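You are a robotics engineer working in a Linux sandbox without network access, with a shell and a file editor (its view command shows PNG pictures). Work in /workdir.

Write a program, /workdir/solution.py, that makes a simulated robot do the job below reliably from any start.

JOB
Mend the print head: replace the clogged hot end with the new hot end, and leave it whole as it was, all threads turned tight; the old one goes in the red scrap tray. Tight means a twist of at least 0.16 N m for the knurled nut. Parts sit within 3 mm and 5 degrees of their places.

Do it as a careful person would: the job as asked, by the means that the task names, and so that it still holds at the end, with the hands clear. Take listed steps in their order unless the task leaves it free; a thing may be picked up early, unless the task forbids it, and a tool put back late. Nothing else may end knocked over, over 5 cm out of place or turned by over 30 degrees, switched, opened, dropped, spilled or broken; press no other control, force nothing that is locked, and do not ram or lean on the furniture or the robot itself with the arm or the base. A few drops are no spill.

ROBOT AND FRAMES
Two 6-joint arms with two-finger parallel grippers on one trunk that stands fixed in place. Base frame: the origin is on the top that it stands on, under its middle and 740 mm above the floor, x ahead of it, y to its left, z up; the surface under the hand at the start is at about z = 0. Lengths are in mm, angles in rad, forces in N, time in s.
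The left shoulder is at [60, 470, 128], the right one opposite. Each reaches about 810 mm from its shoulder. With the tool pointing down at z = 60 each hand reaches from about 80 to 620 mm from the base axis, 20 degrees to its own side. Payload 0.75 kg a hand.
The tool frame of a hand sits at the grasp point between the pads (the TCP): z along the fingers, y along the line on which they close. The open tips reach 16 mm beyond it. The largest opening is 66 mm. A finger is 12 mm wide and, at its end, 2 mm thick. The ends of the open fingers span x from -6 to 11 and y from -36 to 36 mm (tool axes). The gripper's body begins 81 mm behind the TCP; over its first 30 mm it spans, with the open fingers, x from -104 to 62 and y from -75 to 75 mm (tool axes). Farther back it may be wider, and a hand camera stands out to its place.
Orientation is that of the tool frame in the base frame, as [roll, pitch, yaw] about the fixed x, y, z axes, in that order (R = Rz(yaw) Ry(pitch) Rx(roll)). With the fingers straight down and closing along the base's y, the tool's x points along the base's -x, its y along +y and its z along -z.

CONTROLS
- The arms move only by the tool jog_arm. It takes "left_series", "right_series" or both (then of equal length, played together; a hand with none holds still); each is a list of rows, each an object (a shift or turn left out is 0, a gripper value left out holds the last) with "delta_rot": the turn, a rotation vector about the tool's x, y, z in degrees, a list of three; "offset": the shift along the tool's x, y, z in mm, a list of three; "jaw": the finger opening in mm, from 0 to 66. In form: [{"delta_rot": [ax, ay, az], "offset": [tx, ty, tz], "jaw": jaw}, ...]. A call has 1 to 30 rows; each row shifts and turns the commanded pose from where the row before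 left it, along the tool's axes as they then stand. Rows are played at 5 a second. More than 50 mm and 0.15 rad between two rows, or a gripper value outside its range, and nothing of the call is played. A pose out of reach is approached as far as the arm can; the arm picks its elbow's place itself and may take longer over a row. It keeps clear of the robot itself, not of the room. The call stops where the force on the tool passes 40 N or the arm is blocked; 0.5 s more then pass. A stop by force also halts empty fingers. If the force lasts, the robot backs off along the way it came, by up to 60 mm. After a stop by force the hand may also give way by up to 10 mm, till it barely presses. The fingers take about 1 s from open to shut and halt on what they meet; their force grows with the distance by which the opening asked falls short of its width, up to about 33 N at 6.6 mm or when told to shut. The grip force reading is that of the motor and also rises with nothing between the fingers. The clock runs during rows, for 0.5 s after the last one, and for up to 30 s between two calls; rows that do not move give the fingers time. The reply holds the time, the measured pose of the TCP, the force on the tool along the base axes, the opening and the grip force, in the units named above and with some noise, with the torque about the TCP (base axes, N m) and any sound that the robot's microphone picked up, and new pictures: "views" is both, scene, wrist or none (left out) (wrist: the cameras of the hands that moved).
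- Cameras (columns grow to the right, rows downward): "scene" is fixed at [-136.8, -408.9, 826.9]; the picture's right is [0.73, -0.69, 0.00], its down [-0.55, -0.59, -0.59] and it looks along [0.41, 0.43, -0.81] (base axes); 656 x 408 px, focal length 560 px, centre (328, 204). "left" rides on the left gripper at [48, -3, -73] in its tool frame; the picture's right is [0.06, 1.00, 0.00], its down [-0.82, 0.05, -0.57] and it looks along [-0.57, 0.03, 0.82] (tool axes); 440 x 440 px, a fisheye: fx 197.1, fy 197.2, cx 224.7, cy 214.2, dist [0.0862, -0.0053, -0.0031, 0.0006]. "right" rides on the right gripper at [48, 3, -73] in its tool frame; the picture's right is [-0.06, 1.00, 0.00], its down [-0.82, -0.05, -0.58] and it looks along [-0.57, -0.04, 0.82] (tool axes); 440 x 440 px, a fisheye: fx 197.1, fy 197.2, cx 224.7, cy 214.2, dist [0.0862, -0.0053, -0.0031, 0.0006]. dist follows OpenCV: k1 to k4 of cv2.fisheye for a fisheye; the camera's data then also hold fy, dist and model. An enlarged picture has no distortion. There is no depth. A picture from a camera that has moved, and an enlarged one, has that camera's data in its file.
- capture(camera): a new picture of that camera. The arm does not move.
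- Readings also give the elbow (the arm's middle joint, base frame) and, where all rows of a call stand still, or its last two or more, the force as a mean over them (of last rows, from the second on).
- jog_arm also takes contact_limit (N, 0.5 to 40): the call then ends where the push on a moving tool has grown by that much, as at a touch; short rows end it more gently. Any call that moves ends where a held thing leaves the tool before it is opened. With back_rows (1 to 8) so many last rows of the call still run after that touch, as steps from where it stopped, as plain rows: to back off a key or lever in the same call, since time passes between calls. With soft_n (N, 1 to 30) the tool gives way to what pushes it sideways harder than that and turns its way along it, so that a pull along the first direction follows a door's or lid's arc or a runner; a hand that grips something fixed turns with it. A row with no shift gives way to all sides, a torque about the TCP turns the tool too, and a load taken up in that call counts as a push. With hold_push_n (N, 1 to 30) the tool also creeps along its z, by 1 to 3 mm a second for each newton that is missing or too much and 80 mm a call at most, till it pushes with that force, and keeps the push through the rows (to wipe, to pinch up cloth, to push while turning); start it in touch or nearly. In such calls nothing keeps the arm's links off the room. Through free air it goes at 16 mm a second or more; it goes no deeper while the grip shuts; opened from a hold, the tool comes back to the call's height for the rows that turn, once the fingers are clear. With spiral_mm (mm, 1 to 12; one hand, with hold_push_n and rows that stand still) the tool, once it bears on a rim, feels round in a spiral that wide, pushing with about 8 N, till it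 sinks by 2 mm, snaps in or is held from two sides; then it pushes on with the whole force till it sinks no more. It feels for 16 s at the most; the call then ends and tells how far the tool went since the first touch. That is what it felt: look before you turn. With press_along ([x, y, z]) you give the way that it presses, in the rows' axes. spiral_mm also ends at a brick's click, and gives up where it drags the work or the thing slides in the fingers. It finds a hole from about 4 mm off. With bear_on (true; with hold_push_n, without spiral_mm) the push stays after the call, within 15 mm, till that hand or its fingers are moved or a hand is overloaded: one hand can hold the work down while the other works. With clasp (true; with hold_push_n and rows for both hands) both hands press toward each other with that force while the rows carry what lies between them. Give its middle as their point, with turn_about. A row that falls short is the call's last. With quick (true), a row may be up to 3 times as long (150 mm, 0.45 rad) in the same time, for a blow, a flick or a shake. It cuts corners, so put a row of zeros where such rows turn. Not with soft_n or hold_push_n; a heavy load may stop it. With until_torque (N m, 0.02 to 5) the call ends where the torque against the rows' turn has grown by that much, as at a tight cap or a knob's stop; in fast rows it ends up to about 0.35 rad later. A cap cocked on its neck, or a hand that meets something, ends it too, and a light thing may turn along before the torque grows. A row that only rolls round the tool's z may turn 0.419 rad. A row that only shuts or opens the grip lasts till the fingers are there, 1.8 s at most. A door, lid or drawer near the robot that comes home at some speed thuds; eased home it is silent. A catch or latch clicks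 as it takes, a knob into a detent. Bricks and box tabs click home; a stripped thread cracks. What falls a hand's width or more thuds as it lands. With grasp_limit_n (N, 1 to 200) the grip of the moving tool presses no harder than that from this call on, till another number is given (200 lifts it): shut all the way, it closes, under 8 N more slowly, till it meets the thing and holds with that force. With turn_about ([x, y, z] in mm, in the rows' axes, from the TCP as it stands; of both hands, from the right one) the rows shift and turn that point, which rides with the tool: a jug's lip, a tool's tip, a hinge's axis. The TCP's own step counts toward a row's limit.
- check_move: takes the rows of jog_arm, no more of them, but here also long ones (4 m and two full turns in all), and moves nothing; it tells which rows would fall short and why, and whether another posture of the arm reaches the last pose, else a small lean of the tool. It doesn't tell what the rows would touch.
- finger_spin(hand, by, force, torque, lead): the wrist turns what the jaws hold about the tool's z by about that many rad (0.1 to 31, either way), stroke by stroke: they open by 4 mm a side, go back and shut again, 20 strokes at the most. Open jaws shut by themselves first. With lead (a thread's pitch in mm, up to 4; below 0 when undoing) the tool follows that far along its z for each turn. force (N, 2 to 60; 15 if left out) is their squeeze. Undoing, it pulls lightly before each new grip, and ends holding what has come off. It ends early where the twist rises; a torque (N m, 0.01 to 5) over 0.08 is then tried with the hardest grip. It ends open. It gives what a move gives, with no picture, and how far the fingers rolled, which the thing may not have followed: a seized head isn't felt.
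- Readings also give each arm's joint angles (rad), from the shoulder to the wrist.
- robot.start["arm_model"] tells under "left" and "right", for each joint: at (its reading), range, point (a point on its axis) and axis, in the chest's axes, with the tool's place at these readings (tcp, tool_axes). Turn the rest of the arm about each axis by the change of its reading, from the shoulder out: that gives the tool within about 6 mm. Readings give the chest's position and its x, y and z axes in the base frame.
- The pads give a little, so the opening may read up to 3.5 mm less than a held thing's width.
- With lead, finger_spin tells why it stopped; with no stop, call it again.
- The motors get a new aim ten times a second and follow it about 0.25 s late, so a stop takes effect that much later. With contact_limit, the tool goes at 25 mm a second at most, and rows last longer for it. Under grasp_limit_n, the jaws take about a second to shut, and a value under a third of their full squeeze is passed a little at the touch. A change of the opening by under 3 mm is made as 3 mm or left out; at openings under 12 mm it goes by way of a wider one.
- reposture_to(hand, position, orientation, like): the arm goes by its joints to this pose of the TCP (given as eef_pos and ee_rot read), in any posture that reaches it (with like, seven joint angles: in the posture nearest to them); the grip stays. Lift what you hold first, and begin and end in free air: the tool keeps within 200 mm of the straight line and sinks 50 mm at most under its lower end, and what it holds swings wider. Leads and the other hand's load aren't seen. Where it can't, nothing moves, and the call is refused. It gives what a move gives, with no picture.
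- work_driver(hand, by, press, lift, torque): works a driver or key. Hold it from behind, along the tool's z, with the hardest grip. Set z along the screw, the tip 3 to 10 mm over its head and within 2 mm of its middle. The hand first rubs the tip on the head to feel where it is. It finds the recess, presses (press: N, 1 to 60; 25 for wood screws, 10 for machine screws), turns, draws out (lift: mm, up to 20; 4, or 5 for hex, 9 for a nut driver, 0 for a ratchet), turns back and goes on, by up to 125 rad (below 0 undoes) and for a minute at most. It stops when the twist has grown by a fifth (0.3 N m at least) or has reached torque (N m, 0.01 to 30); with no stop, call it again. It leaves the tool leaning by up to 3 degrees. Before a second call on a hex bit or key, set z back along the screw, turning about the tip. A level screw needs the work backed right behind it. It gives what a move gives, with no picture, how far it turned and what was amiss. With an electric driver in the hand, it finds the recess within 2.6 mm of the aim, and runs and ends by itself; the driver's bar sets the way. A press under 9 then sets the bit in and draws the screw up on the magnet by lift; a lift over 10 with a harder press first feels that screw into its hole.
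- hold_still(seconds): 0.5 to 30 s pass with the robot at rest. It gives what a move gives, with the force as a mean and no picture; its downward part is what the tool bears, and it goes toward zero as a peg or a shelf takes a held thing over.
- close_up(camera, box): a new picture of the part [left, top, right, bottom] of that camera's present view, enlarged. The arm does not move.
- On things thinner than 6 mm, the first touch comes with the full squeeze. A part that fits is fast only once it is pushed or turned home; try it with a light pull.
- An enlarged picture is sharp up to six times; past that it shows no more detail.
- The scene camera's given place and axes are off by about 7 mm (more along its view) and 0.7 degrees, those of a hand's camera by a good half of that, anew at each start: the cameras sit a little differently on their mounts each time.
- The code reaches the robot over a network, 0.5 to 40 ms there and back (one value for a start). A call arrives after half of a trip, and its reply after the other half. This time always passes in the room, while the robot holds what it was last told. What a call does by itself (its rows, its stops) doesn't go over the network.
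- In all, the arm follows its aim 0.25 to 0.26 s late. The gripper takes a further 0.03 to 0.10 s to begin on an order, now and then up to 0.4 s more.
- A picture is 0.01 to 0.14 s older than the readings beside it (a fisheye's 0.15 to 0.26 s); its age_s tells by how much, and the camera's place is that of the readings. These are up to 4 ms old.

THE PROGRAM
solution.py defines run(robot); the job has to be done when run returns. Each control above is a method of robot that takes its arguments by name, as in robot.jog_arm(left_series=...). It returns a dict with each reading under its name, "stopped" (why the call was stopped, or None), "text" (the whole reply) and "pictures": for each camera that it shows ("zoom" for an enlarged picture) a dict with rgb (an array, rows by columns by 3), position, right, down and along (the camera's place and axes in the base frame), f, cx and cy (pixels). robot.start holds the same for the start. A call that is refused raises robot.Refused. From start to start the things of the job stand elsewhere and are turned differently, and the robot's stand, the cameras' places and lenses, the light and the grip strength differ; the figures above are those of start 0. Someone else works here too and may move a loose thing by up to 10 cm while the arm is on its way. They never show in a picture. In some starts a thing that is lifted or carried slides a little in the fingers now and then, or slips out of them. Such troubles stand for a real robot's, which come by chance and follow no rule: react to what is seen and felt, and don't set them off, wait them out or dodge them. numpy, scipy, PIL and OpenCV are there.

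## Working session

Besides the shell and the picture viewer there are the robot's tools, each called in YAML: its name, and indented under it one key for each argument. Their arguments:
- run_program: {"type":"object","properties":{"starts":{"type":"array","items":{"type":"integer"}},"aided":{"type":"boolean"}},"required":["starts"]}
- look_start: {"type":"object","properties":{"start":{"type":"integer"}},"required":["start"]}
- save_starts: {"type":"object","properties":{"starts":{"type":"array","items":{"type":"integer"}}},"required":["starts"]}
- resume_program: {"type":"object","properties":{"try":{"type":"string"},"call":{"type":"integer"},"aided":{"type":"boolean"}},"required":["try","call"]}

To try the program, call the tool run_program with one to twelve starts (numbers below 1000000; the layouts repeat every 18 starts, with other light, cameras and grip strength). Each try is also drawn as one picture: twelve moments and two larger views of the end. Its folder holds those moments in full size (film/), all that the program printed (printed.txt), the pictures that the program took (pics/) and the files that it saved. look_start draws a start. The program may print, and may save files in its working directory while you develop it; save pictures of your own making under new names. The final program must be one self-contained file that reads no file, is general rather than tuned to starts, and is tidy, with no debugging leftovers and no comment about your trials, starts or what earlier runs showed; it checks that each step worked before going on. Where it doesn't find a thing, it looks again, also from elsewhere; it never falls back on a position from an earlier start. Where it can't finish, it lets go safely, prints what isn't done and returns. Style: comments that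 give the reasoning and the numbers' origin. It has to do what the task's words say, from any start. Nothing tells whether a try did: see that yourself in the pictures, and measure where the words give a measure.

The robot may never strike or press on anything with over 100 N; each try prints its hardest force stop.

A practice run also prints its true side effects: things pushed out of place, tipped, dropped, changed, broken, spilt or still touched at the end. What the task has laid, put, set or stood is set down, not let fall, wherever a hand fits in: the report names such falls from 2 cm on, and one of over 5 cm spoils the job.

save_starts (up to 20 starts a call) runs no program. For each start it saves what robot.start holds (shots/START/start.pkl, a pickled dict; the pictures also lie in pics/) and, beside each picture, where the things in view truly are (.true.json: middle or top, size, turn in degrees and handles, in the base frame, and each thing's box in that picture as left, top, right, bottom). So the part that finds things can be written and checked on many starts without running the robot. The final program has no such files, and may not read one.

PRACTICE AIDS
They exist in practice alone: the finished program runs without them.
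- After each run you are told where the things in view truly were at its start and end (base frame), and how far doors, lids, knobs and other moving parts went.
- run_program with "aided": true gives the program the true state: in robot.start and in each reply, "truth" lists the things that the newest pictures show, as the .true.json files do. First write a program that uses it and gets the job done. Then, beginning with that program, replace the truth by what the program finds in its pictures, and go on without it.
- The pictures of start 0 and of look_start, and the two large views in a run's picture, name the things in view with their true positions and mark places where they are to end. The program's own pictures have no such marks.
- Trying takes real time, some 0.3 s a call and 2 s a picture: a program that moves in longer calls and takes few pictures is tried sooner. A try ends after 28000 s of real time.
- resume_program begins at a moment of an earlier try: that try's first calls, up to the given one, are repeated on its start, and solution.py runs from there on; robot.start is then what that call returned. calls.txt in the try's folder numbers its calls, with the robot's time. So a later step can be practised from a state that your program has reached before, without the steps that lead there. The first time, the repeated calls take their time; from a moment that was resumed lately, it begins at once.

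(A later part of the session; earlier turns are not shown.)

```bash
cd /workdir && cat src/a_geom.py src/b_models.py src/c_vision.py
```

```text
import cv2
import numpy as np
from scipy import ndimage
from scipy.spatial.transform import Rotation

# ---------------------------------------------------------------------------
# Frames. A pose is a 4 x 4 matrix in millimetres; angles in code are degrees
# unless a name says otherwise.
# ---------------------------------------------------------------------------


def pose(rot=None, at=(0, 0, 0)):
    t = np.eye(4)
    if rot is not None:
        t[:3, :3] = rot
    t[:3, 3] = at
    return t


def shift(x=0.0, y=0.0, z=0.0):
    return pose(at=(x, y, z))


def turn(axis, degrees):
    return pose(Rotation.from_euler(axis, degrees, degrees=True).as_matrix())


def inv(t):
    return pose(t[:3, :3].T, -t[:3, :3].T @ t[:3, 3])


def apply(t, points):
    return np.asarray(points, float) @ t[:3, :3].T + t[:3, 3]


def twist(six):
    """The pose for a shift (mm) followed by a rotation vector (rad)."""
    return pose(Rotation.from_rotvec(six[3:]).as_matrix(), six[:3])


def untwist(t):
    return np.r_[t[:3, 3], Rotation.from_matrix(t[:3, :3]).as_rotvec()]


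def gap(a, b):
    """Shift and rotation vector, along the outer axes, that take pose a to b."""
    return np.r_[b[:3, 3] - a[:3, 3], Rotation.from_matrix(b[:3, :3] @ a[:3, :3].T).as_rotvec()]


def moved(t, six):
    """The inverse of gap: pose t shifted and turned along the outer axes."""
    return pose(Rotation.from_rotvec(six[3:]).as_matrix() @ t[:3, :3], t[:3, 3] + six[:3])


def unit(v):
    return v / np.linalg.norm(v, axis=-1, keepdims=True)


def heading(v):
    return np.degrees(np.arctan2(v[1], v[0]))


def wrap(degrees):
    return (degrees + 180.0) % 360.0 - 180.0


def angle_between(a, b):
    return np.degrees(np.arccos(np.clip(unit(a) @ unit(b), -1, 1)))


def spread(mm, degrees):
    """Standard deviations of a pose: three shifts and three turns."""
    return np.r_[np.broadcast_to(mm, 3), np.radians(np.broadcast_to(degrees, 3))]


class Solid:
    """A convex solid of one material, lofted between two like polygons."""

    def __init__(self, stuff, foot, top, traced=True):
        self.stuff, self.traced = stuff, traced
        foot, top = np.array(foot, float), np.array(top, float)
        n = len(foot)
        self.corners = np.vstack([foot, top])
        self.middle = self.corners.mean(0)
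        this, after = np.arange(n), (np.arange(n) + 1) % n
        cap = np.cross(foot[n // 3] - foot[0], foot[2 * n // 3 + (n == 4)] - foot[0])
        normals = unit(np.vstack([np.cross(foot[after] - foot, top - foot), cap, cap]))
        on_face = np.vstack([foot, foot[0], top[0]])
        self.normals = normals * np.sign(np.sum(normals * (on_face - self.middle), 1))[:, None]
        self.offsets = np.sum(self.normals * on_face, 1)
        # Each edge: its two corners and the two faces that meet in it.
        self.edges = np.vstack([np.c_[this, after, this, np.full(n, n)],
                                np.c_[this + n, after + n, this, np.full(n, n + 1)],
                                np.c_[after, after + n, this, after]])

    def depth(self, eye, rays):
        """How far along each ray the solid begins; infinite for a miss."""
        slope = rays @ self.normals.T
        with np.errstate(divide="ignore", invalid="ignore"):
            reach = (self.offsets - self.normals @ eye) / slope
        enter = np.where(slope < 0, reach, -np.inf).max(1)
        leave = np.where(slope >= 0, reach, np.inf).min(1)
        return np.where((enter < leave) & (enter > 0), enter, np.inf)

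    def outline(self, eye):
        """Corner pairs of the edges that bound the solid as seen from eye."""
        seen = self.normals @ eye > self.offsets
        return self.edges[seen[self.edges[:, 2]] != seen[self.edges[:, 3]], :2]


def block(stuff, xs, ys, zs, corner=0.0, traced=True):
    """A box whose upright edges are rounded with the radius corner."""
    plan = []
    for k, (x, y) in enumerate([(xs[1] - corner, ys[1] - corner), (xs[0] + corner, ys[1] - corner),
                                (xs[0] + corner, ys[0] + corner), (xs[1] - corner, ys[0] + corner)]):
        for a in np.radians(90 * k + np.linspace(0, 90, 4 if corner else 1)):
            plan.append((x + corner * np.cos(a), y + corner * np.sin(a)))
    return Solid(stuff, *[[(x, y, z) for x, y in plan] for z in zs], traced)


def rod(stuff, radius, zs, place=np.eye(4), traced=True):
    """A cylinder along the z of place; two radii make it a cone."""
    a = np.linspace(0, 2 * np.pi, 24, endpoint=False)
    rings = [apply(place, np.c_[r * np.cos(a), r * np.sin(a), np.full(24, z)])
             for r, z in zip(np.broadcast_to(radius, 2), zs)]
    return Solid(stuff, *rings, traced)


# ---------------------------------------------------------------------------
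# The parts, as measured on enlarged pictures from all sides. The print head's
# frame lies on the table under the hot end's axis, x toward the rail.
# ---------------------------------------------------------------------------

# Colours as they look beside a table of grey level 140.
COLOUR = dict(table=(140, 140, 140), wood=(165, 135, 95), label=(205, 205, 205), teal=(35, 95, 90),
              orange=(200, 90, 28), red=(160, 40, 40), blue=(45, 75, 140), brass=(190, 135, 50),
              metal=(185, 185, 185), shiny=(160, 160, 160),
              grey=(110, 110, 112), black=(35, 35, 35), finger=(38, 38, 38))
PIXEL_MIDDLE = 0.5
FISHEYE_RADIUS = 228
LENS_GAMMA = 1.0
ALONG_X = turn("y", 90)

FRAME = [block("wood", (-45, 62), (-65, 65), (0, 12), 6),
         block("label", (-41.5, -30.5), (-42, 42), (11, 12.2)),
         block("teal", (-22, 22), (-39, 39), (38, 76), 4),
         block("black", (-30, -22), (-16.4, 16.4), (40.5, 74.5)),
         block("black", (34, 54), (20, 40), (12, 70)),
         block("black", (34, 54), (-40, -20), (12, 70)),
         block("metal", (28, 34), (-56, 56), (48, 62))]
DECK = 76.0
EXTRUDER = [block("black", (-19, 19), (-39, 39), (0, 18.5), 4),
            block("teal", (-19, 19), (-39, 39), (18.5, 33), 4),
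            rod("black", 15.4, (19, 31.7), shift(z=17) @ ALONG_X),
            rod("metal", 15.4, (31.7, 35.2), shift(z=17) @ ALONG_X),
            rod("metal", 9.6, (-21, -19), shift(z=20.2) @ ALONG_X)]
NUT = [rod("orange", 12.1, (5, 15))]
# A hot end's frame lies under its flange, z toward the neck.
HOT_END = [rod("brass", (1, 3.5), (-59, -55.8)), rod("brass", 3.5, (-55.8, -52.5)),
           rod("blue", (5.3, 7.4), (-52.5, -49.9)), rod("blue", 7.4, (-49.9, -36.2)),
           rod("shiny", 10.8, (-30, 0)), rod("shiny", 14, (0, 3)), rod("shiny", 8, (3, 17))]
TRAY = [block("red", (-65, 65), (-50, 50), (0, 32), 8)]
# Only to be kept clear of: the studs, the screwed-down stand beside the head,
# and the robot's own trunk (in the base frame).
STUD, STUD_TOP = 28.0, 116.0
FRAME += [rod("shiny", 2.5, (DECK, STUD_TOP), shift(y=side * STUD), traced=False) for side in (1, -1)]
STAND = [block("grey", (-34, 22), (112, 168), (0, 6)), rod("grey", 15, (6, 33), shift(-6, 140))]
TRUNK = [rod("black", 48, (0, 70)), rod("black", 30, (70, 700))]


def placed(solids, place):
    return [Solid(s.stuff, *np.split(apply(place, s.corners), 2), s.traced) for s in solids]


def fingers(opening, stuff="finger", back=-50.0):
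    """The two wedges in the tool frame, from the tips to z = back."""
    wedges = []
    for side in (1, -1):
        rings = []
        for z in (16.0, back):
            t = (16 - z) / 30
            inner, outer = side * (opening / 2 + 3 * t), side * (opening / 2 + 1.6 + 13.9 * t)
            rings.append([(-1.4 - 10.9 * t, inner, z), (8.6 + 5.8 * t, inner, z),
                          (8.6 + 5.8 * t, outer, z), (-1.4 - 10.9 * t, outer, z)])
        wedge = Solid(stuff, *rings)
        wedge.edges = wedge.edges[wedge.edges[:, 3] != 5]
        wedges.append(wedge)
    return wedges


# What else of the hand its own camera sees: the finger roots and the rail.
PALM = [block("finger", (-40, 14), (-90, 90), (-110, -50))]



def sprinkle(solids, spacing):
    """Points all over the faces of some solids, about spacing apart."""
    points = []
    for solid in solids:
        foot, top = np.split(solid.corners, 2)
        ring = np.linspace(0, len(foot), int(np.linalg.norm(np.roll(foot, 1, 0) - foot, axis=1).sum() / spacing) + 4)
        ring = np.r_[ring, np.arange(4)] if len(foot) == 4 else ring
        foot, top = [np.stack([np.interp(ring, np.arange(len(r)), c, period=len(r)) for c in r.T], 1) for r in (foot, top)]
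        points += list(np.linspace(foot, top, int(np.linalg.norm(top - foot, axis=1).max() / spacing) + 2))
        for end in (foot, top):
            rings = int(np.linalg.norm(end - end.mean(0), axis=1).max() / spacing)
            points += list(np.linspace(end, end.mean(0, keepdims=True), rings + 2)[1:-1])
    return np.vstack(points)


# The gripper's body as the robot's data give it, the camera, and the wrist.
HAND = sprinkle([block("finger", (-104, 62), (-75, 75), (-111, -81)), block("finger", (28, 62), (-22, 22), (-81, -66)),
                 block("finger", (-18, 18), (-62, 62), (-81, -50)), block("finger", (-40, 40), (-45, 45), (-230, -111))], 20)

# ---------------------------------------------------------------------------
# Seeing: a part's pose is found by laying its model's outline on the picture.
# ---------------------------------------------------------------------------


def tone(rgb):
    """Brightness, red-green and yellow-blue of colours, as logarithms: a step
    between two materials then stays the same under any exposure or cast. The
    12 grey levels that are added keep the grain of black things small."""
    r, g, b = np.moveaxis(np.log(np.asarray(rgb, np.float32) + 12), -1, 0)
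    return np.stack([0.5 * (r + g + b) / 3, r - g, (r + g) / 2 - b], -1)


class View:
    """One picture, with the means to go between its pixels and camera rays."""

    def __init__(self, picture):
        self.rgb = np.ascontiguousarray(picture["rgb"])
        self.size = np.array(self.rgb.shape[1::-1])
        self.focal = np.array([picture["f"], picture.get("fy", picture["f"])])
        self.centre = np.array([picture["cx"], picture["cy"]]) - PIXEL_MIDDLE
        self.dist = picture["dist"] if picture.get("model") == "fisheye" else None
        axes = np.array([picture["right"], picture["down"], picture["along"]], float).T
        self.told = pose(Rotation.from_matrix(axes).as_matrix(), picture["position"])
        self.smooth = cv2.GaussianBlur(self.rgb.astype(np.float32), (0, 0), 0.8)
        self.tones = tone(self.smooth)

    def bend(self, angle):
        return angle * np.polyval([*self.dist[::-1], 1.0], angle ** 2)

    def pixels(self, points):
        points = np.asarray(points, float)
        flat, deep = points[..., :2], points[..., 2:]
        if self.dist is None:
            return flat / np.maximum(deep, 1e-3) * self.focal + self.centre
        off = np.linalg.norm(flat, axis=-1, keepdims=True) + 1e-9
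        return flat / off * self.bend(np.minimum(np.arctan2(off, deep), 1.6)) * self.focal + self.centre

    def rays(self, pixels):
        flat = (np.asarray(pixels, float) - self.centre) / self.focal
        off = np.linalg.norm(flat, axis=-1, keepdims=True) + 1e-9
        if self.dist is None:
            angle = np.arctan(off)
        else:
            table = np.linspace(0, 1.6, 400)
            angle = np.interp(off, self.bend(table), table)
        return np.concatenate([flat / off * np.sin(angle), np.cos(angle)], -1)

    def holds(self, pixels, margin=0):
        inside = np.all((pixels >= margin) & (pixels <= self.size - 1 - margin), -1)
        if self.dist is not None:
            inside &= np.linalg.norm(pixels - self.centre, axis=-1) < FISHEYE_RADIUS - margin
        return inside

    def coloured(self, stuff):
        """The pixels of a material's hue, within 17 degrees and at least half
        as strong, after taking off the cast that the grey things show."""
        chroma = self.tones[..., 1:]
        grey = (np.linalg.norm(chroma, axis=2) < 0.35) & (self.smooth.min(2) > 45)
        chroma = chroma - (np.median(chroma[grey], 0) if grey.any() else 0)
        wanted = tone(COLOUR[stuff])[1:]
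        part = chroma @ unit(wanted)
        return (part > 0.45 * np.linalg.norm(wanted)) & (part > 0.956 * np.linalg.norm(chroma, axis=2))

    def on_level(self, camera, pixels, height):
        """Where the rays of pixels meet the level plane at a height."""
        rays = self.rays(pixels) @ camera[:3, :3].T
        return camera[:3, 3] + rays * (height - camera[2, 3]) / np.minimum(rays[..., 2:], -0.02)

    def patches(self, camera, stuff, height):
        """Each patch of a colour as its pixels' places on a level plane, and
        its area there (mm2)."""
        labels, _ = ndimage.label(ndimage.binary_opening(self.coloured(stuff), np.ones((2, 2))))
        found = []
        for number, window in enumerate(ndimage.find_objects(labels), 1):
            pixels = np.argwhere(labels[window] == number)[:, ::-1] + [window[1].start, window[0].start]
            cell = self.on_level(camera, pixels.mean(0) + np.array([[0, 0], [1, 0], [0, 1]]), height)
            area = len(pixels) * np.linalg.norm(np.cross(cell[1] - cell[0], cell[2] - cell[0]))
            found.append((self.on_level(camera, pixels, height), area))
        return found

    def read(self, image, pixels):
        flat = np.float32(pixels).reshape(-1, pixels.shape[-2], 2)
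        values = cv2.remap(image, flat, None, cv2.INTER_LINEAR, borderMode=cv2.BORDER_REPLICATE)
        return values.reshape(pixels.shape[:-1] + image.shape[2:])


def first_hit(bodies, rays):
    """Material and distance of what each camera ray meets first. A body is a
    list of solids with its pose in the camera; a ray that misses sees the table."""
    stuff = np.full(len(rays), "table", object)
    nearest = np.full(len(rays), np.inf)
    for solids, place in bodies:
        eye, local = inv(place)[:3, 3], rays @ place[:3, :3]
        for solid in solids:
            depth = solid.depth(eye, local)
            stuff[depth < nearest] = solid.stuff
            nearest = np.minimum(nearest, depth)
    return stuff, nearest


class Outline:
    """Points on the visible edges of a body, some five pixels apart, each with
    the step in tone that the two materials meeting there should make."""

    def __init__(self, view, solids, place, others):
        eye = inv(place)[:3, 3]
        points, along, middles, stuff, weight = [], [], [], [], []
        for solid in (s for s in solids if s.traced):
            ends = solid.corners[solid.outline(eye)]
            length = np.linalg.norm(np.diff(view.pixels(apply(place, ends)), axis=1)[:, 0], axis=1)
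            for (a, b), steps in zip(ends, np.clip(length / 5, 1e-3, 60)):
                count = max(1, round(steps))
                points.append(a + np.outer((np.arange(count) + 0.5) / count, b - a))
                along += [unit(b - a)] * count
                middles += [solid.middle] * count
                stuff += [solid.stuff] * count
                weight += [steps / count] * count
        points, stuff = np.vstack(points), np.array(stuff, object)
        seen = apply(place, points)
        pixels = view.pixels(seen)
        tangent = view.pixels(apply(place, points + 0.1 * np.array(along))) - pixels
        normals = unit(tangent[:, ::-1] * [1, -1] + 1e-12)
        inward = view.pixels(apply(place, 0.99 * points + 0.01 * np.array(middles))) - pixels
        normals *= -np.sign(np.sum(normals * inward, 1))[:, None]
        bodies = [(solids, place)] + list(others)
        inner, inner_depth = first_hit(bodies, view.rays(pixels - 2.0 * normals))
        outer, outer_depth = first_hit(bodies, view.rays(pixels + 2.5 * normals))
        distance = np.linalg.norm(seen, axis=1)
        step = tone([COLOUR[s] for s in inner]) - tone([COLOUR[s] for s in outer])
        # 6 mm: an edge is hidden by what lies that much nearer than itself.
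        size = np.linalg.norm(step, axis=1)
        # Polished metal may look lighter or darker than a grey that it borders.
        either = (stuff == "shiny") & (outer != "shiny") & (size < 0.3)
        keep = ((inner == stuff) & (outer != "finger") & view.holds(pixels, 5) & (seen[:, 2] > 10)
                & (np.minimum(inner_depth, outer_depth) > distance - 6) & (either | (size > 0.15)))
        self.points, self.normals, self.step = points[keep], normals[keep], step[keep]
        self.weight, self.either = np.array(weight)[keep], either[keep]

    def likeness(self, view, pixels):
        """From 0 to 1: how well the picture shows each point's step at the
        pixels (points x candidates x 2). Shade and gloss change a step's size
        far more than its direction, so mostly the direction counts."""
        across = 2.0 * self.normals[:, None]
        step = view.read(view.tones, pixels - across) - view.read(view.tones, pixels + across)
        size, wanted = np.linalg.norm(step, axis=2), np.linalg.norm(self.step, axis=1)[:, None] + 1e-6
        part = np.maximum(np.einsum("nkc,nc->nk", step, self.step) / wanted, 0)
        like = np.tanh(part / (0.5 * wanted)) * (part / (size + 0.02)) ** 2
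        return np.where(self.either[:, None], 0.7 * np.tanh(size / 0.12), like) * view.holds(pixels, 3)

    def match(self, view, place, reach):
        """The pixel of each point's edge within reach pixels, and its likeness."""
        pixels = view.pixels(apply(place, self.points))
        steps = np.arange(-reach, reach + 0.1, 0.5)
        like = self.likeness(view, pixels[:, None] + steps[:, None] * self.normals[:, None])
        best = np.argmax(like * (1 - 0.3 * (steps / reach) ** 2), 1)
        rough = pixels + steps[best, None] * self.normals
        # The edge lies where the colour is half way between its two sides.
        fine = np.arange(-3.5, 3.6, 0.5)
        colours = view.read(view.smooth, rough[:, None] + fine[:, None] * self.normals[:, None]) ** LENS_GAMMA
        change = unit(colours[:, :3].mean(1) - colours[:, -3:].mean(1) + 1e-6)
        slope = np.maximum(np.einsum("nkc,nc->nk", colours[:, :-2] - colours[:, 2:], change), 0) ** 2 + 1e-9
        centre = slope @ fine[1:-1] / slope.sum(1)
        return rough + centre[:, None] * self.normals, like[np.arange(len(best)), best]


class Fit:
    """A body's pose in the camera, the share of its outline that the picture
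    bears out, the count of such edge points and what they tell (an inverse
    covariance, in the body's axes)."""

    def __init__(self, place, share=0.0, count=0, known=np.zeros((6, 6))):
        self.place, self.share, self.count, self.known = place, share, count, known


def slide(view, solids, place, others, reach):
    """Moves a body across the line of sight to where its outline fits best."""
    outline = Outline(view, solids, place, others)
    if len(outline.points) < 8:
        return place
    pixels = view.pixels(apply(place, outline.points))
    span = np.arange(-reach, reach + 1, 3.0)
    shifts = np.stack(np.meshgrid(span, span), -1).reshape(-1, 2)
    score = outline.weight @ outline.likeness(view, pixels[:, None] + shifts)
    middle = apply(place, outline.points).mean(0)
    goal = view.rays(view.pixels(middle) + shifts[np.argmax(score)]) * np.linalg.norm(middle)
    return shift(*(goal - middle)) @ place


def fit(view, solids, guess, doubt, others=(), search=0, reaches=(12, 8, 5, 3, 3)):
    """Fits a body's pose in the camera, starting from a guess that is good to
    doubt (see spread; in the body's axes). others may hide or border it."""
    place = slide(view, solids, guess, others, search) if search else guess
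    result = Fit(guess)
    for reach in reaches:
        outline = Outline(view, solids, place, others)
        if len(outline.points) < 8:
            return Fit(guess)
        target, like = outline.match(view, place, reach)
        trust = outline.weight * like * (like > 0.25)

        def miss(t):
            return np.sum((view.pixels(apply(t, outline.points)) - target) * outline.normals, 1)

        for _ in range(4):
            error = miss(place)
            slopes = np.stack([(miss(place @ twist(1e-4 * e)) - error) / 1e-4 for e in np.eye(6)], 1)
            # Neighbouring points err alike, so each counts as good to 1 pixel only.
            weight = trust / (1 + (error / (0.25 * reach)) ** 2)
            known = slopes.T @ (weight[:, None] * slopes)
            strayed = untwist(inv(guess) @ place)
            place = place @ twist(-np.linalg.solve(known + np.diag(doubt ** -2.0),
                                                   slopes.T @ (weight * error) + strayed / doubt ** 2))
        good = (like > 0.25) & (np.abs(miss(place)) < 1.5)
        result = Fit(place, outline.weight[good].sum() / outline.weight.sum(), outline.weight[good].sum(), known)
    return result



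def merit(view, solids, place, others=()):
    """From 0 to 1: how well the picture shows a body at about this pose."""
    outline = Outline(view, solids, place, others)
    if len(outline.points) < 8:
        return 0.0
    return outline.weight @ outline.match(view, place, 4)[1] / outline.weight.sum()
```

```bash
cd /workdir && cat src/d_kin.py src/e_arm.py
```

```text
# ---------------------------------------------------------------------------
# The arm's kinematics. Joints are counted waist, shoulder, elbow, forearm
# roll, wrist pitch, tool roll, in radians; the left arm reads its three
# turning joints with the opposite sign.
# ---------------------------------------------------------------------------

DOWN = turn("y", 180)
X, Y, Z = np.eye(3)


def hinge(axis, angle):
    i, j = (axis + 1) % 3, (axis + 2) % 3
    t = np.eye(4)
    t[i, i] = t[j, j] = np.cos(angle)
    t[j, i] = np.sin(angle)
    t[i, j] = -t[j, i]
    return t


class Chain:
    """Six joints with a wrist whose three axes meet, sized from the arm model."""

    AXES = (2, 1, 1, 0, 1, 0)
    READ = [0, 1, 3, 4, 5, 6]

    def __init__(self, start, side):
        model = start["arm_model"][side]
        points = np.array(model["point"]) + start["chest position"]
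        self.sign = np.array([-1, 1, 1, -1, 1, -1]) if side == "left" else np.ones(6)
        self.limits = np.array(model["range"])[self.READ]
        self.shoulder = points[1]
        upper = points[3] - points[1]
        self.upper, self.fore = np.linalg.norm(upper), np.linalg.norm(points[5] - points[3])
        self.hand = np.linalg.norm(np.array(model["tcp"]) - model["point"][5])
        self.lean = np.arccos(upper[2] / self.upper) * np.sign(upper[:2] @ (points[5] - points[1])[:2]) - model["at"][1]
        self.links = [shift(*self.shoulder), np.eye(4),
                      shift(self.upper * np.sin(self.lean), 0, self.upper * np.cos(self.lean)) @ turn("y", -90),
                      np.eye(4), shift(self.fore), np.eye(4), shift(self.hand) @ turn("y", 90)]

    def frames(self, q):
        """The frame behind each joint, and last the tool's."""
        t, out = np.eye(4), []
        for link, axis, angle in zip(self.links, self.AXES, q):
            t = t @ link @ hinge(axis, angle)
            out.append(t)
        return out + [t @ self.links[6]]

    def tool(self, q):
        return self.frames(q)[6]

    def jacobian(self, q):
        frames = self.frames(q)
        axes = np.array([f[:3, a] for f, a in zip(frames, self.AXES)])
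        levers = frames[6][:3, 3] - np.array([f[:3, 3] for f in frames[:6]])
        return np.hstack([np.cross(axes, levers), axes]).T

    def postures(self, tool, margin=0.0):
        """The joint angles, elbow up, that give this tool pose: none, one or two."""
        wrist = apply(tool, (0, 0, -self.hand)) - self.shoulder
        span = np.linalg.norm(wrist)
        if not 100 < span < self.upper + self.fore - 1 - 100 * margin:
            return []
        at_shoulder = np.arccos((self.upper ** 2 + span ** 2 - self.fore ** 2) / (2 * self.upper * span))
        at_wrist = np.arccos((self.fore ** 2 + span ** 2 - self.upper ** 2) / (2 * self.fore * span))
        slope = np.arccos(wrist[2] / span)
        shoulder = slope - at_shoulder - self.lean
        arm = [np.arctan2(wrist[1], wrist[0]), shoulder, slope + at_wrist - shoulder]
        r = (inv(self.frames(arm + [0, 0, 0])[5]) @ tool @ turn("y", -90))[:3, :3]
        found = [np.array(arm + [np.arctan2(s * r[1, 0], -s * r[2, 0]), s * np.arccos(np.clip(r[0, 0], -1, 1)),
                                 np.arctan2(s * r[0, 1], s * r[0, 2])]) for s in (1, -1)]
        return [q for q in found if np.all((q > self.limits[:, 0] + margin) & (q < self.limits[:, 1] - margin))]

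    def nearest(self, tool, near, margin=0.0):
        return min(self.postures(tool, margin), key=lambda q: np.abs(q - near).sum(), default=None)


# ---------------------------------------------------------------------------
# One arm with its camera. Its readings are some millimetres and degrees off,
# so every picture of the print head (which is screwed down) teaches a filter
# where the tool truly is. All poses handed to an arm are true ones.
# ---------------------------------------------------------------------------


class Trouble(Exception):
    """A step did not work."""


class Bumped(Trouble):
    """A move through what should be free air was stopped."""


class Unreachable(Trouble):
    """An arm can't get to a pose, or not without touching something."""


class Moved(Trouble):
    """A thing is no longer where it was."""


class Dropped(Trouble):
    """The held thing has left the fingers."""


class Arm:
    # Half the band in which friction holds each joint still, and how far
    # gravity pulls it off its aim (rad), from slow sweeps of the joints.
    FRICTION = np.array([4, 9, 8, 1.5, 1.5, 4]) * 1e-3
    SAG = np.array([0, 14, 8, 0, 3, 0]) * 1e-3
    # The filter's state: six joint offsets (rad), six joint bendings under the
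    # hand's weight, the arm's base (shift, turn), the camera's turn on its
    # mount, and a rest (shift, turn) that holds only near the present posture.
    DOUBT = np.r_[np.radians([2, 1.5, 1.5, 2, 2, 2]), np.radians([0.01, 0.6, 0.6, 1, 1, 0.01]),
                  spread((8, 8, 2), (0.2, 0.2, 1)), np.radians([0.5] * 3), spread(0.8, 0.2)]

    def __init__(self, robot, side):
        self.robot, self.side = robot, side
        self.chain = Chain(robot.start, side)
        self.state, self.cover = np.zeros(len(self.DOUBT)), np.diag(self.DOUBT ** 2)
        self.sag, self.way, self.travel = self.SAG.copy(), np.zeros(6), 0.0
        self.q = self.held = None
        self.note(robot.start)
        self.aim = self.reading
        self.lens = View(robot.start["pictures"][side])
        self.mount, self.calibrated = inv(self.reading) @ self.lens.told, False

    def note(self, reply):
        """Takes in the readings. The pose is read more finely than the joints."""
        self.reply = reply
        self.reading = pose(Rotation.from_euler("xyz", reply[self.side + "_ee_rot"]).as_matrix(),
                            reply[self.side + "_eef_pos"])
        q = np.array(reply[self.side + "_joint angles"])[Chain.READ] * self.chain.sign
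        slopes = self.chain.jacobian(q) * np.array([1, 1, 1, 300, 300, 300])[:, None]
        miss = gap(self.chain.tool(q), self.reading) * [1, 1, 1, 300, 300, 300]
        q = q + np.linalg.solve(slopes.T @ slopes + 300 ** 2 * 0.1 * np.eye(6), slopes.T @ miss)
        if self.q is not None:
            self.travel += np.abs(q - self.q)[:5].max()
        self.q = q
        self.opening = reply[self.side + "_gripper_width"]
        self.force, self.torque = np.array(reply[self.side + "_force"]), np.array(reply[self.side + "_wrist_torque"])
        return reply

    def true_at(self, q, state=None):
        state = self.state if state is None else state
        weight_at = apply(self.chain.tool(q), (-15, 0, -110))
        lever = [f[:3, a] @ np.cross(weight_at - f[:3, 3], -Z) / 400
                 for f, a in zip(self.chain.frames(q), Chain.AXES)]
        tool = self.chain.tool(q + state[:6] + state[6:12] * lever)
        return moved(twist(state[12:18]) @ tool, state[21:27])

    @property
    def tool(self):
        return self.true_at(self.q)

    def camera_at(self, state):
        return self.true_at(self.q, state) @ self.mount @ twist(np.r_[0, 0, 0, state[18:21]])

    @property
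    def camera(self):
        return self.camera_at(self.state)

    @property
    def eye(self):
        """The camera's pose in the tool frame."""
        return inv(self.tool) @ self.camera

    def joints_for(self, target, near):
        """The readings at which the tool truly stands at target."""
        q, asked = near, target
        for _ in range(3):
            asked = moved(asked, gap(self.true_at(q), target)) if q is not near else moved(
                target, gap(self.true_at(q), self.chain.tool(q)))
            q = self.chain.nearest(asked, q)
            if q is None:
                raise Unreachable("a pose is out of the %s arm's reach" % self.side)
        return q

    def expect(self, place):
        """Where a thing at place should show in the camera, how that depends
        on the filter's state, and how sure it is (in the thing's axes)."""
        fade = np.exp(-self.travel / 0.3)
        keep = np.r_[np.ones(21), np.full(6, fade)]
        self.state, self.travel = self.state * keep, 0.0
        self.cover = self.cover * np.outer(keep, keep) + np.diag((1 - keep ** 2) * self.DOUBT ** 2)
        seen = inv(self.camera) @ place
        slopes = np.stack([untwist(inv(seen) @ inv(self.camera_at(self.state + 1e-4 * e)) @ place) / 1e-4
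                           for e in np.eye(len(self.state))], 1)
        return seen, slopes, np.sqrt(np.diag(slopes @ self.cover @ slopes.T))

    def learn(self, place, found):
        """A Kalman step from the fit of a thing that is known to be at place."""
        noise = np.linalg.inv(found.known + 1e-6 * np.eye(6)) + np.diag(spread(0.05, 0.05) ** 2)
        seen, slopes, _ = self.expect(place)
        # The play in the gears may have shifted since the last picture.
        self.cover[21:, 21:] += np.diag(spread(0.3, 0.05) ** 2)
        gain = self.cover @ slopes.T @ np.linalg.inv(slopes @ self.cover @ slopes.T + noise)
        before = self.state
        for _ in range(3):
            miss = untwist(inv(inv(self.camera) @ place) @ found.place)
            self.state = before + gain @ (miss + slopes @ (self.state - before))
        self.cover -= gain @ slopes @ self.cover

    # -- pictures

    def picture(self):
        return View(self.robot.capture(camera=self.side)["pictures"][self.side])

    def close_up(self, points, margin=8):
        """An enlarged picture around points that are given in the camera's
        frame. It has no distortion, so it is kept within 55 degrees (200 pixels)
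        of the lens's axis, where things are not drawn out too much."""
        whole = self.lens
        pixels = whole.pixels(points)
        low = np.clip(pixels.min(0) - margin, whole.centre - 190, whole.centre + 110)
        high = np.clip(pixels.max(0) + margin, low + 70, whole.centre + 190)
        box = [float(v) for v in (*low, *high)]
        return View(self.robot.close_up(camera=self.side, box=box)["pictures"]["zoom"])

    def in_the_way(self):
        """The hand as a body that hides things from its own camera."""
        return fingers(self.opening) + PALM, inv(self.eye)

    def calibrate(self):
        """Finds the camera's place on its mount from the outline of the finger
        tips, which are darker than anything behind them."""
        picture = self.robot.close_up(camera=self.side, box=[125, 110, 325, 310])["pictures"]["zoom"]
        view = View({**picture, "rgb": np.repeat(picture["rgb"].max(2, keepdims=True), 3, 2)})
        tips = fingers(self.opening, "black", -14)
        found = max((fit(view, tips, shift(z=depth) @ inv(self.mount), spread(4, 0.4), search=48)
                     for depth in (-8, -4, 0, 4, 8)), key=lambda f: f.share)
        if found.share > 0.8:
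            self.mount, self.calibrated = inv(found.place), True

    # -- moves

    def play(self, aims, jaw=None, rest=0, **options):
        """Sends aims (poses as the arm reads them) as rows of jog_arm. Returns
        whether a stop that the options ask for came; any other is raised."""
        for first in range(0, len(aims) + rest, 30):
            rows = []
            for aim in (list(aims) + [aims[-1]] * rest)[first:first + 30]:
                step = untwist(inv(self.aim) @ aim)
                rows.append({"offset": step[:3].round(4).tolist(),
                             "delta_rot": np.degrees(step[3:]).round(5).tolist()})
                self.aim = aim
            if jaw is not None:
                rows[0]["jaw"] = float(np.clip(jaw, 0, 66))
            reply = self.note(self.robot.jog_arm(**{self.side + "_series": rows}, **options))
            if reply["stopped"]:
                # After a stop the robot aims at where the tool is read.
                self.aim, self.way = self.reading, np.zeros(6)
            if self.held and jaw is None and self.opening < self.held.width - 4:
                raise Dropped("the %s slipped out of the fingers" % self.held.name)
            if reply["stopped"]:
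                if "contact_limit" in options or "until_torque" in options:
                    return True
                raise Bumped(reply["stopped"])
        return False

    def line(self, q, target, speed):
        """Postures, a row apart, on the straight line from posture q to target."""
        start, postures = self.true_at(q), []
        whole = gap(start, target)
        count = int(np.ceil(max(1e-3, np.linalg.norm(whole[:3]) * 5 / speed, np.linalg.norm(whole[3:]) / 0.11)))
        for k in range(1, count + 1):
            q = self.joints_for(moved(start, whole * k / count), q)
            postures.append(q)
        return postures

    def arc(self, q, goal, speed):
        """Postures, a row apart, with all joints turning evenly from q to goal."""
        rates = np.array([self.chain.jacobian(p) @ (goal - q) for p in np.linspace(q, goal, 7)])
        count = np.ceil(max(1e-3, np.linalg.norm(rates[:, :3], axis=1).max() * 5 / speed,
                            np.linalg.norm(rates[:, 3:], axis=1).max() / 0.11))
        return list(np.linspace(q, goal, int(count) + 1)[1:])

    def follow(self, postures, jaw=None, rest=0, **options):
        """Each joint is aimed ahead by its friction and against its sag, so
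        that the tool keeps to the way. What is left over corrects the sag."""
        begun, aims = self.q, []
        for before, q in zip([begun] + postures, postures):
            self.way = np.where(np.abs(q - before) > 0.0007, np.sign(q - before), self.way)
            aims.append(self.chain.tool(q + self.way * self.FRICTION - self.sag))
        if self.play(aims, jaw, rest, **options):
            return False
        left = self.q - postures[-1]
        if rest:
            self.sag += np.clip(left, -0.006, 0.006) * np.where(np.abs(postures[-1] - begun) > 0.004, 0.7, 0)
        return True

    def go(self, target, speed=60, jaw=None, rest=1, **options):
        """A straight move at speed mm/s; false if a touch ended it."""
        return self.follow(self.line(self.q, target, speed), jaw, rest, **options)

    def settle(self, target, point=(0, 0, 0), across=0.5, along=1.0, tries=10):
        """Nudges the joints until a point that rides with the tool is within
        across and along (mm, level and upright) of where target puts it."""
        for attempt in range(tries + 1):
            miss = apply(target, point) - apply(self.tool, point)
            tilt = np.degrees(np.linalg.norm(gap(self.tool, target)[3:]))
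            done = np.hypot(*miss[:2]) < across and abs(miss[2]) < along and tilt < 1.0
            if done or attempt == tries:
                return done
            # The wrist has little friction, so the last millimetre or two are
            # left to it: half a degree of tilt does no harm.
            whole = self.joints_for(target, self.q) - self.q
            slopes = self.chain.jacobian(self.q)
            slopes[:3] += np.cross(slopes[3:].T, target[:3, :3] @ np.array(point, float)).T
            weight = np.r_[1 / across, 1 / across, 1 / along, [1 / np.radians(0.7)] * 3]
            stiff = np.where(np.sign(whole) == self.way, 60, 30000 * self.FRICTION)
            heavy = slopes * weight[:, None]
            step = np.linalg.solve(heavy.T @ heavy + np.diag(stiff ** 2.0), heavy.T @ heavy @ whole)
            way = np.where(np.abs(step) > 0.0008, np.sign(step), self.way)
            aim = self.chain.nearest(self.aim, self.q) + step + 0.7 * (way - self.way) * self.FRICTION
            self.way = way
            self.play([self.chain.tool(aim)])

    def roll(self, to, step=23, rest=1, **options):
        """Turns the last joint alone to an angle; 23 degrees is about the most for a row."""
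        degrees = to - np.degrees(self.chain.nearest(self.aim, self.q)[5])
        count = int(np.ceil(abs(degrees) / step + 1e-6))
        aims = [self.aim @ turn("z", degrees * (k + 1) / count) for k in range(count)]
        return self.play(aims, rest=rest, **options)

    def jaws(self, opening, **options):
        self.play([self.aim], opening, rest=2, **options)
        return self.opening
```

```bash
cd /workdir && cat src/f_bench.py
```

```text
# ---------------------------------------------------------------------------
# The bench: what stands where, and how it is found.
# ---------------------------------------------------------------------------


def levelled(place):
    """The same place and heading, flat on the table."""
    return shift(*place[:2, 3]) @ turn("z", heading(place[:3, 0]))


def corners(solids, place):
    return apply(place, np.vstack([s.corners for s in solids]))


def head_guesses(view, camera):
    """Places for the print head: two orange patches as far apart as its nuts.
    Each pair comes twice, since the rail may be on either side."""
    nuts = [points.mean(0) for points, area in view.patches(camera, "orange", 121) if 250 < area < 1400]
    return [shift(*(a + b)[:2] / 2) @ turn("z", heading(a - b) - 90) for a in nuts for b in nuts
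            if abs(np.linalg.norm(a - b) - 56) < 9 and np.linalg.norm(a[:2]) < 550]


def bare_table(view, camera):
    """The pixels that show bare table: wide, smooth areas of about the colour
    of the widest. Shadows have soft edges and so belong to it; paper is a third
    brighter and is cut off by its own edge."""
    soft = cv2.GaussianBlur(view.tones, (0, 0), 1.0)
    edges = np.sqrt(sum(np.sum(np.gradient(soft * [3, 1, 1], axis=k) ** 2, 2) for k in (0, 1)))
    pixels = np.stack(np.meshgrid(*map(np.arange, view.size)), -1)
    near = view.holds(pixels, 3) & (np.linalg.norm(view.on_level(camera, pixels, 0) - (220, 0, 0), axis=2) < 520)
    grey = near & (np.linalg.norm(soft[..., 1:], axis=2) < 0.4) & (view.smooth.min(2) > 40)
    if not grey.any():
        return grey
    smooth = grey & (edges < max(0.03, 3.5 * np.percentile(edges[grey], 30)))
    labels, count = ndimage.label(ndimage.binary_opening(smooth, np.ones((3, 3))))
    if not count:
        return smooth
    numbers = np.arange(1, count + 1)
    sizes = ndimage.sum(smooth, labels, numbers)
    tones = np.stack([ndimage.median(soft[..., k], labels, numbers) for k in range(3)], 1)
    off = tones - tones[np.argmax(sizes)]
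    alike = (off[:, 0] > -0.2) & (off[:, 0] < 0.08) & (np.linalg.norm(off[:, 1:], axis=1) < 0.09)
    return ndimage.binary_dilation(np.r_[False, alike & (sizes > 400)][labels], iterations=2)


class Thing:
    """A loose part. Its place is None while it is lost; grip is its pose in the
    tool frame while it is held, and width the opening that holds it."""

    # How far a guess from a picture may be off, in the part's own axes.
    DOUBT = spread((4, 4, 2), (1, 1, 5))

    def __init__(self, name, solids):
        self.name, self.solids = name, solids
        self.points = sprinkle(solids, 8)
        self.place = self.last_place = self.grip = None
        self.width = 0.0


def long_way(points):
    """The level pose of the smallest rectangle round some points, x along it."""
    (x, y), (length, width), degrees = cv2.minAreaRect(np.float32(points[:, :2]))
    return shift(x, y) @ turn("z", degrees + 90 * (length < width))


class Tray(Thing):
    def guesses(self, view, camera):
        return [long_way(points) for points, area in view.patches(camera, "red", 28) if area > 5000]


class Extruder(Thing):
    def guesses(self, view, camera):
        return [long_way(points) @ turn("z", way) for points, area in view.patches(camera, "teal", 31)
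                if 1800 < area < 5500 for way in (90, -90)]


class Nut(Thing):
    DOUBT = spread((4, 4, 2), (1, 1, 0.1))

    def guesses(self, view, camera):
        return [shift(*points.mean(0)[:2]) for points, area in view.patches(camera, "orange", 11) if 300 < area < 1000]


class HotEnd(Thing):
    DOUBT = spread((3, 4, 4), (6, 4, 0.1))

    def guesses(self, view, camera):
        """From each blue patch of a sock's size, the likeliest ways for the rest.
        On the table it rests on flange and fins, 84 degrees from upright; it
        is steeper where it leans on something."""
        found = []
        for points, area in view.patches(camera, "blue", 10):
            if 60 < area < 520:
                ways = [shift(*points.mean(0)) @ turn("z", azimuth) @ turn("y", tilt) @ shift(z=44)
                        for azimuth in range(0, 360, 15) for tilt in (84,)]
                found += sorted(ways, key=lambda w: -merit(view, self.solids, inv(camera) @ w))[:2]
        return found


class Bench:
    """The print head, the loose parts, the leaflet and a map of the table."""

    CELL, CORNER = 4.0, np.array([-40.0, -480.0])
    UNSEEN, FREE, TAKEN = 0, 1, 2
    # What else lies on the table (the parts of another kit) is about this high.
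    CLUTTER = 35.0

    def __init__(self):
        self.head, self.leaflet = None, []
        self.nuts = [Nut("knurled nut", NUT), Nut("knurled nut", NUT)]
        self.extruder, self.tray = Extruder("extruder", EXTRUDER), Tray("scrap tray", TRAY)
        self.old, self.new = HotEnd("clogged hot end", HOT_END), HotEnd("new hot end", HOT_END)
        self.things = self.nuts + [self.extruder, self.tray, self.old, self.new]
        self.map = np.zeros((150, 225), int)
        self.cells = np.stack(np.meshgrid(*map(np.arange, self.map.shape), [0], indexing="ij"), -1)[:, :, 0] * self.CELL
        self.cells[..., :2] += self.CORNER
        self.to_clutter = np.full(self.map.shape, 99.0)

    def seat(self, thing):
        """Where a part sits in the whole print head."""
        if thing in self.nuts:
            return self.head @ shift(0, STUD * (2 * self.nuts.index(thing) - 1), DECK + 33)
        return self.head @ shift(z=DECK)

    def seated(self, thing):
        return thing.place is not None and np.allclose(thing.place, self.seat(thing))

    def under(self, thing):
        """What a thing may lie in, and so is no obstacle to handling it."""
        return [self.tray] if thing is self.old else []

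    def bodies(self, without=()):
        """Solids and place of all that stands still."""
        fixed = [(TRUNK, np.eye(4))] + self.leaflet
        if self.head is not None and "head" not in without:
            fixed += [(FRAME, self.head), (STAND, self.head)]
        return fixed + [(t.solids, t.place) for t in self.things if t.place is not None and t not in without]

    def seen_by(self, arm, without=()):
        """The same in an arm's camera, with the hand and what it holds."""
        bodies = [(solids, inv(arm.camera) @ place) for solids, place in self.bodies(without)] + [arm.in_the_way()]
        if arm.held and arm.held not in without:
            bodies.append((arm.held.solids, inv(arm.eye) @ arm.held.grip))
        return bodies

    def on_map(self, values, points):
        index = np.round((points[..., :2] - self.CORNER) / self.CELL).astype(int)
        return values[tuple(np.moveaxis(np.clip(index, 0, np.array(self.map.shape) - 1), -1, 0))]

    def chart(self, arm, view):
        """Enters in the map what a picture shows of the table."""
        points = apply(inv(arm.camera), self.cells)
        pixels = view.pixels(points)
        bare = view.read(bare_table(view, arm.camera).astype(np.float32), pixels) > 0.5
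        stuff, _ = first_hit(self.seen_by(arm), unit(points.reshape(-1, 3)))
        # Known things and the hand hide the table, give or take three cells.
        hidden = ndimage.binary_dilation((stuff != "table").reshape(self.map.shape), iterations=3)
        # Rays over 50 degrees from upright would draw small things out too far.
        steep = np.linalg.norm(self.cells[..., :2] - arm.camera[:2, 3], axis=2) < 1.2 * arm.camera[2, 3]
        shown = view.holds(pixels, 8) & steep
        self.map[shown & ~hidden & ~bare] = self.TAKEN
        self.map[shown & bare & (stuff == "table").reshape(self.map.shape)] = self.FREE
        self.forget(np.zeros(self.map.shape, bool))

    def forget(self, cells):
        """Strikes clutter from some cells of the map, and specks everywhere."""
        taken = ndimage.binary_opening((self.map == self.TAKEN) & ~cells, np.ones((2, 2)))
        self.map[(self.map == self.TAKEN) & ~taken] = self.UNSEEN
        self.to_clutter = np.minimum(ndimage.distance_transform_edt(~taken) * self.CELL, 99.0)

    def put(self, thing, place):
        """Notes a thing's place; clutter that the map had there was the thing."""
        thing.place = thing.last_place = place
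        level = self.cells.reshape(-1, 3) + apply(place, thing.points.mean(0))[2] * Z
        self.forget(self.distance(level, [(thing.solids, place)]).reshape(self.map.shape) < 20)

    def find_leaflet(self):
        """The leaflet stands behind the head and leans away from it, rising 2 mm
        for each 1. Its foot is the longest line with free table before it and
        none behind; it ends where the table shows behind that line."""
        along, best = np.arange(-500, 500, self.CELL), (25, None, None)
        for degrees in range(-36, 37, 2):
            frame = self.head @ turn("z", degrees)
            lines = np.stack(np.meshgrid(np.arange(62, 400, self.CELL), along, [0], indexing="ij"), -1)[:, :, 0]
            state = self.on_map(self.map, apply(frame, lines))
            foot = (state[:-7] == self.FREE) & (state[2:-5] == self.TAKEN) & (state[7:] == self.TAKEN)
            row = np.argmax(foot.sum(1))
            if foot[row].sum() > best[0]:
                stretches, _ = ndimage.label(state[row + 4] != self.FREE)
                stretch = along[stretches == np.argmax(np.bincount(stretches[foot[row]])[1:]) + 1]
                best = foot[row].sum(), frame @ shift(lines[row, 0, 0]), (stretch[0] - 15, stretch[-1] + 15)
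        if best[1] is not None:
            side = [(0, 0), (200, 0), (200, 270), (135, 270)]
            self.leaflet = [([Solid("label", *[[(x, y, z) for x, z in side] for y in best[2]], traced=False)], best[1])]

    @staticmethod
    def distance(points, bodies):
        """From each point to the nearest body; a little short near edges."""
        nearest = np.full(len(points), np.inf)
        for solids, place in bodies:
            local = apply(inv(place), points)
            for solid in solids:
                nearest = np.minimum(nearest, (local @ solid.normals.T - solid.offsets).max(1))
        return nearest

    def room(self, points, without=()):
        """The least distance of some points from all that is on the table."""
        clutter = np.maximum(self.on_map(self.to_clutter, points), points[:, 2] - self.CLUTTER)
        return min(self.distance(points, self.bodies(without)).min(), clutter.min())

    def free_spots(self, radius):
        """Places on the table, seen to be bare, for a thing of some radius: the
        roomiest first and, of like ones, those near the print head. The strip
        along the table's edge and the lane beside the head, where a hand comes
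        in level, are left out."""
        cells = self.cells[::3, ::3].reshape(-1, 3)
        seen = ndimage.distance_transform_edt(self.map == self.FREE)[::3, ::3].ravel() * self.CELL
        room = np.minimum(seen + 10, self.distance(cells + 5 * Z, self.bodies())) - radius
        x, y, _ = apply(inv(self.head), cells).T
        score = np.minimum(room, 35) - 0.05 * np.hypot(x, y) - 25 * (x > -75 - radius)
        good = (room > 14) & (cells[:, 0] > 45 + radius)
        return [shift(*cell) for cell in cells[good][np.argsort(-score[good])]]

    # -- looking

    def sight_head(self, arm, view=None):
        """Teaches an arm where it is from a picture of the print head."""
        seen, _, doubt = arm.expect(self.head)
        parts = [self.extruder] if self.seated(self.extruder) else []
        solids = FRAME + (placed(EXTRUDER, shift(z=DECK)) if parts else [])
        view = view or arm.close_up(corners(solids, seen))
        reach = 2.5 * np.linalg.norm(doubt[:3]) * view.focal[0] / np.linalg.norm(seen[:3, 3])
        found = fit(view, solids, seen, 2 * doubt + spread(1, 0.3), self.seen_by(arm, parts + ["head"]),
                    search=min(3 * round(reach / 3), 60) if reach > 9 else 0)
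        if found.share < 0.55 or found.count < 40:
            return False
        arm.learn(self.head, found)
        return True

    def measure(self, arm, thing, place, doubt):
        """Fits a thing that is near place in an enlarged picture."""
        seen = inv(arm.camera) @ place
        view = arm.close_up(corners(thing.solids, seen), margin=14)
        others = self.seen_by(arm, [thing])
        found = fit(view, thing.solids, seen, doubt, others)
        if found.share < 0.7:
            found = max(found, fit(view, thing.solids, seen, doubt, others, search=45), key=lambda f: f.share)
        found.place = arm.camera @ found.place
        return found

    def spot(self, arm, view, thing):
        """Searches a whole picture for a thing, and notes its place if it is there."""
        others, fits = self.seen_by(arm, [thing]), []
        for guess in thing.guesses(view, arm.camera):
            middle = apply(guess, thing.points.mean(0))[None]
            if np.linalg.norm(middle) < 560 and self.distance(middle, self.bodies([thing, self.tray]))[0] > 3:
                fits.append(fit(view, thing.solids, inv(arm.camera) @ guess, thing.DOUBT, others, reaches=(5, 3, 3)))
        for rough in sorted(fits, key=lambda f: -f.share)[:3]:
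            if rough.share > 0.5:
                found = self.measure(arm, thing, arm.camera @ rough.place, thing.DOUBT)
                if found.share > 0.6 and found.count > 30:
                    self.put(thing, found.place)
                    return True
        return False
```

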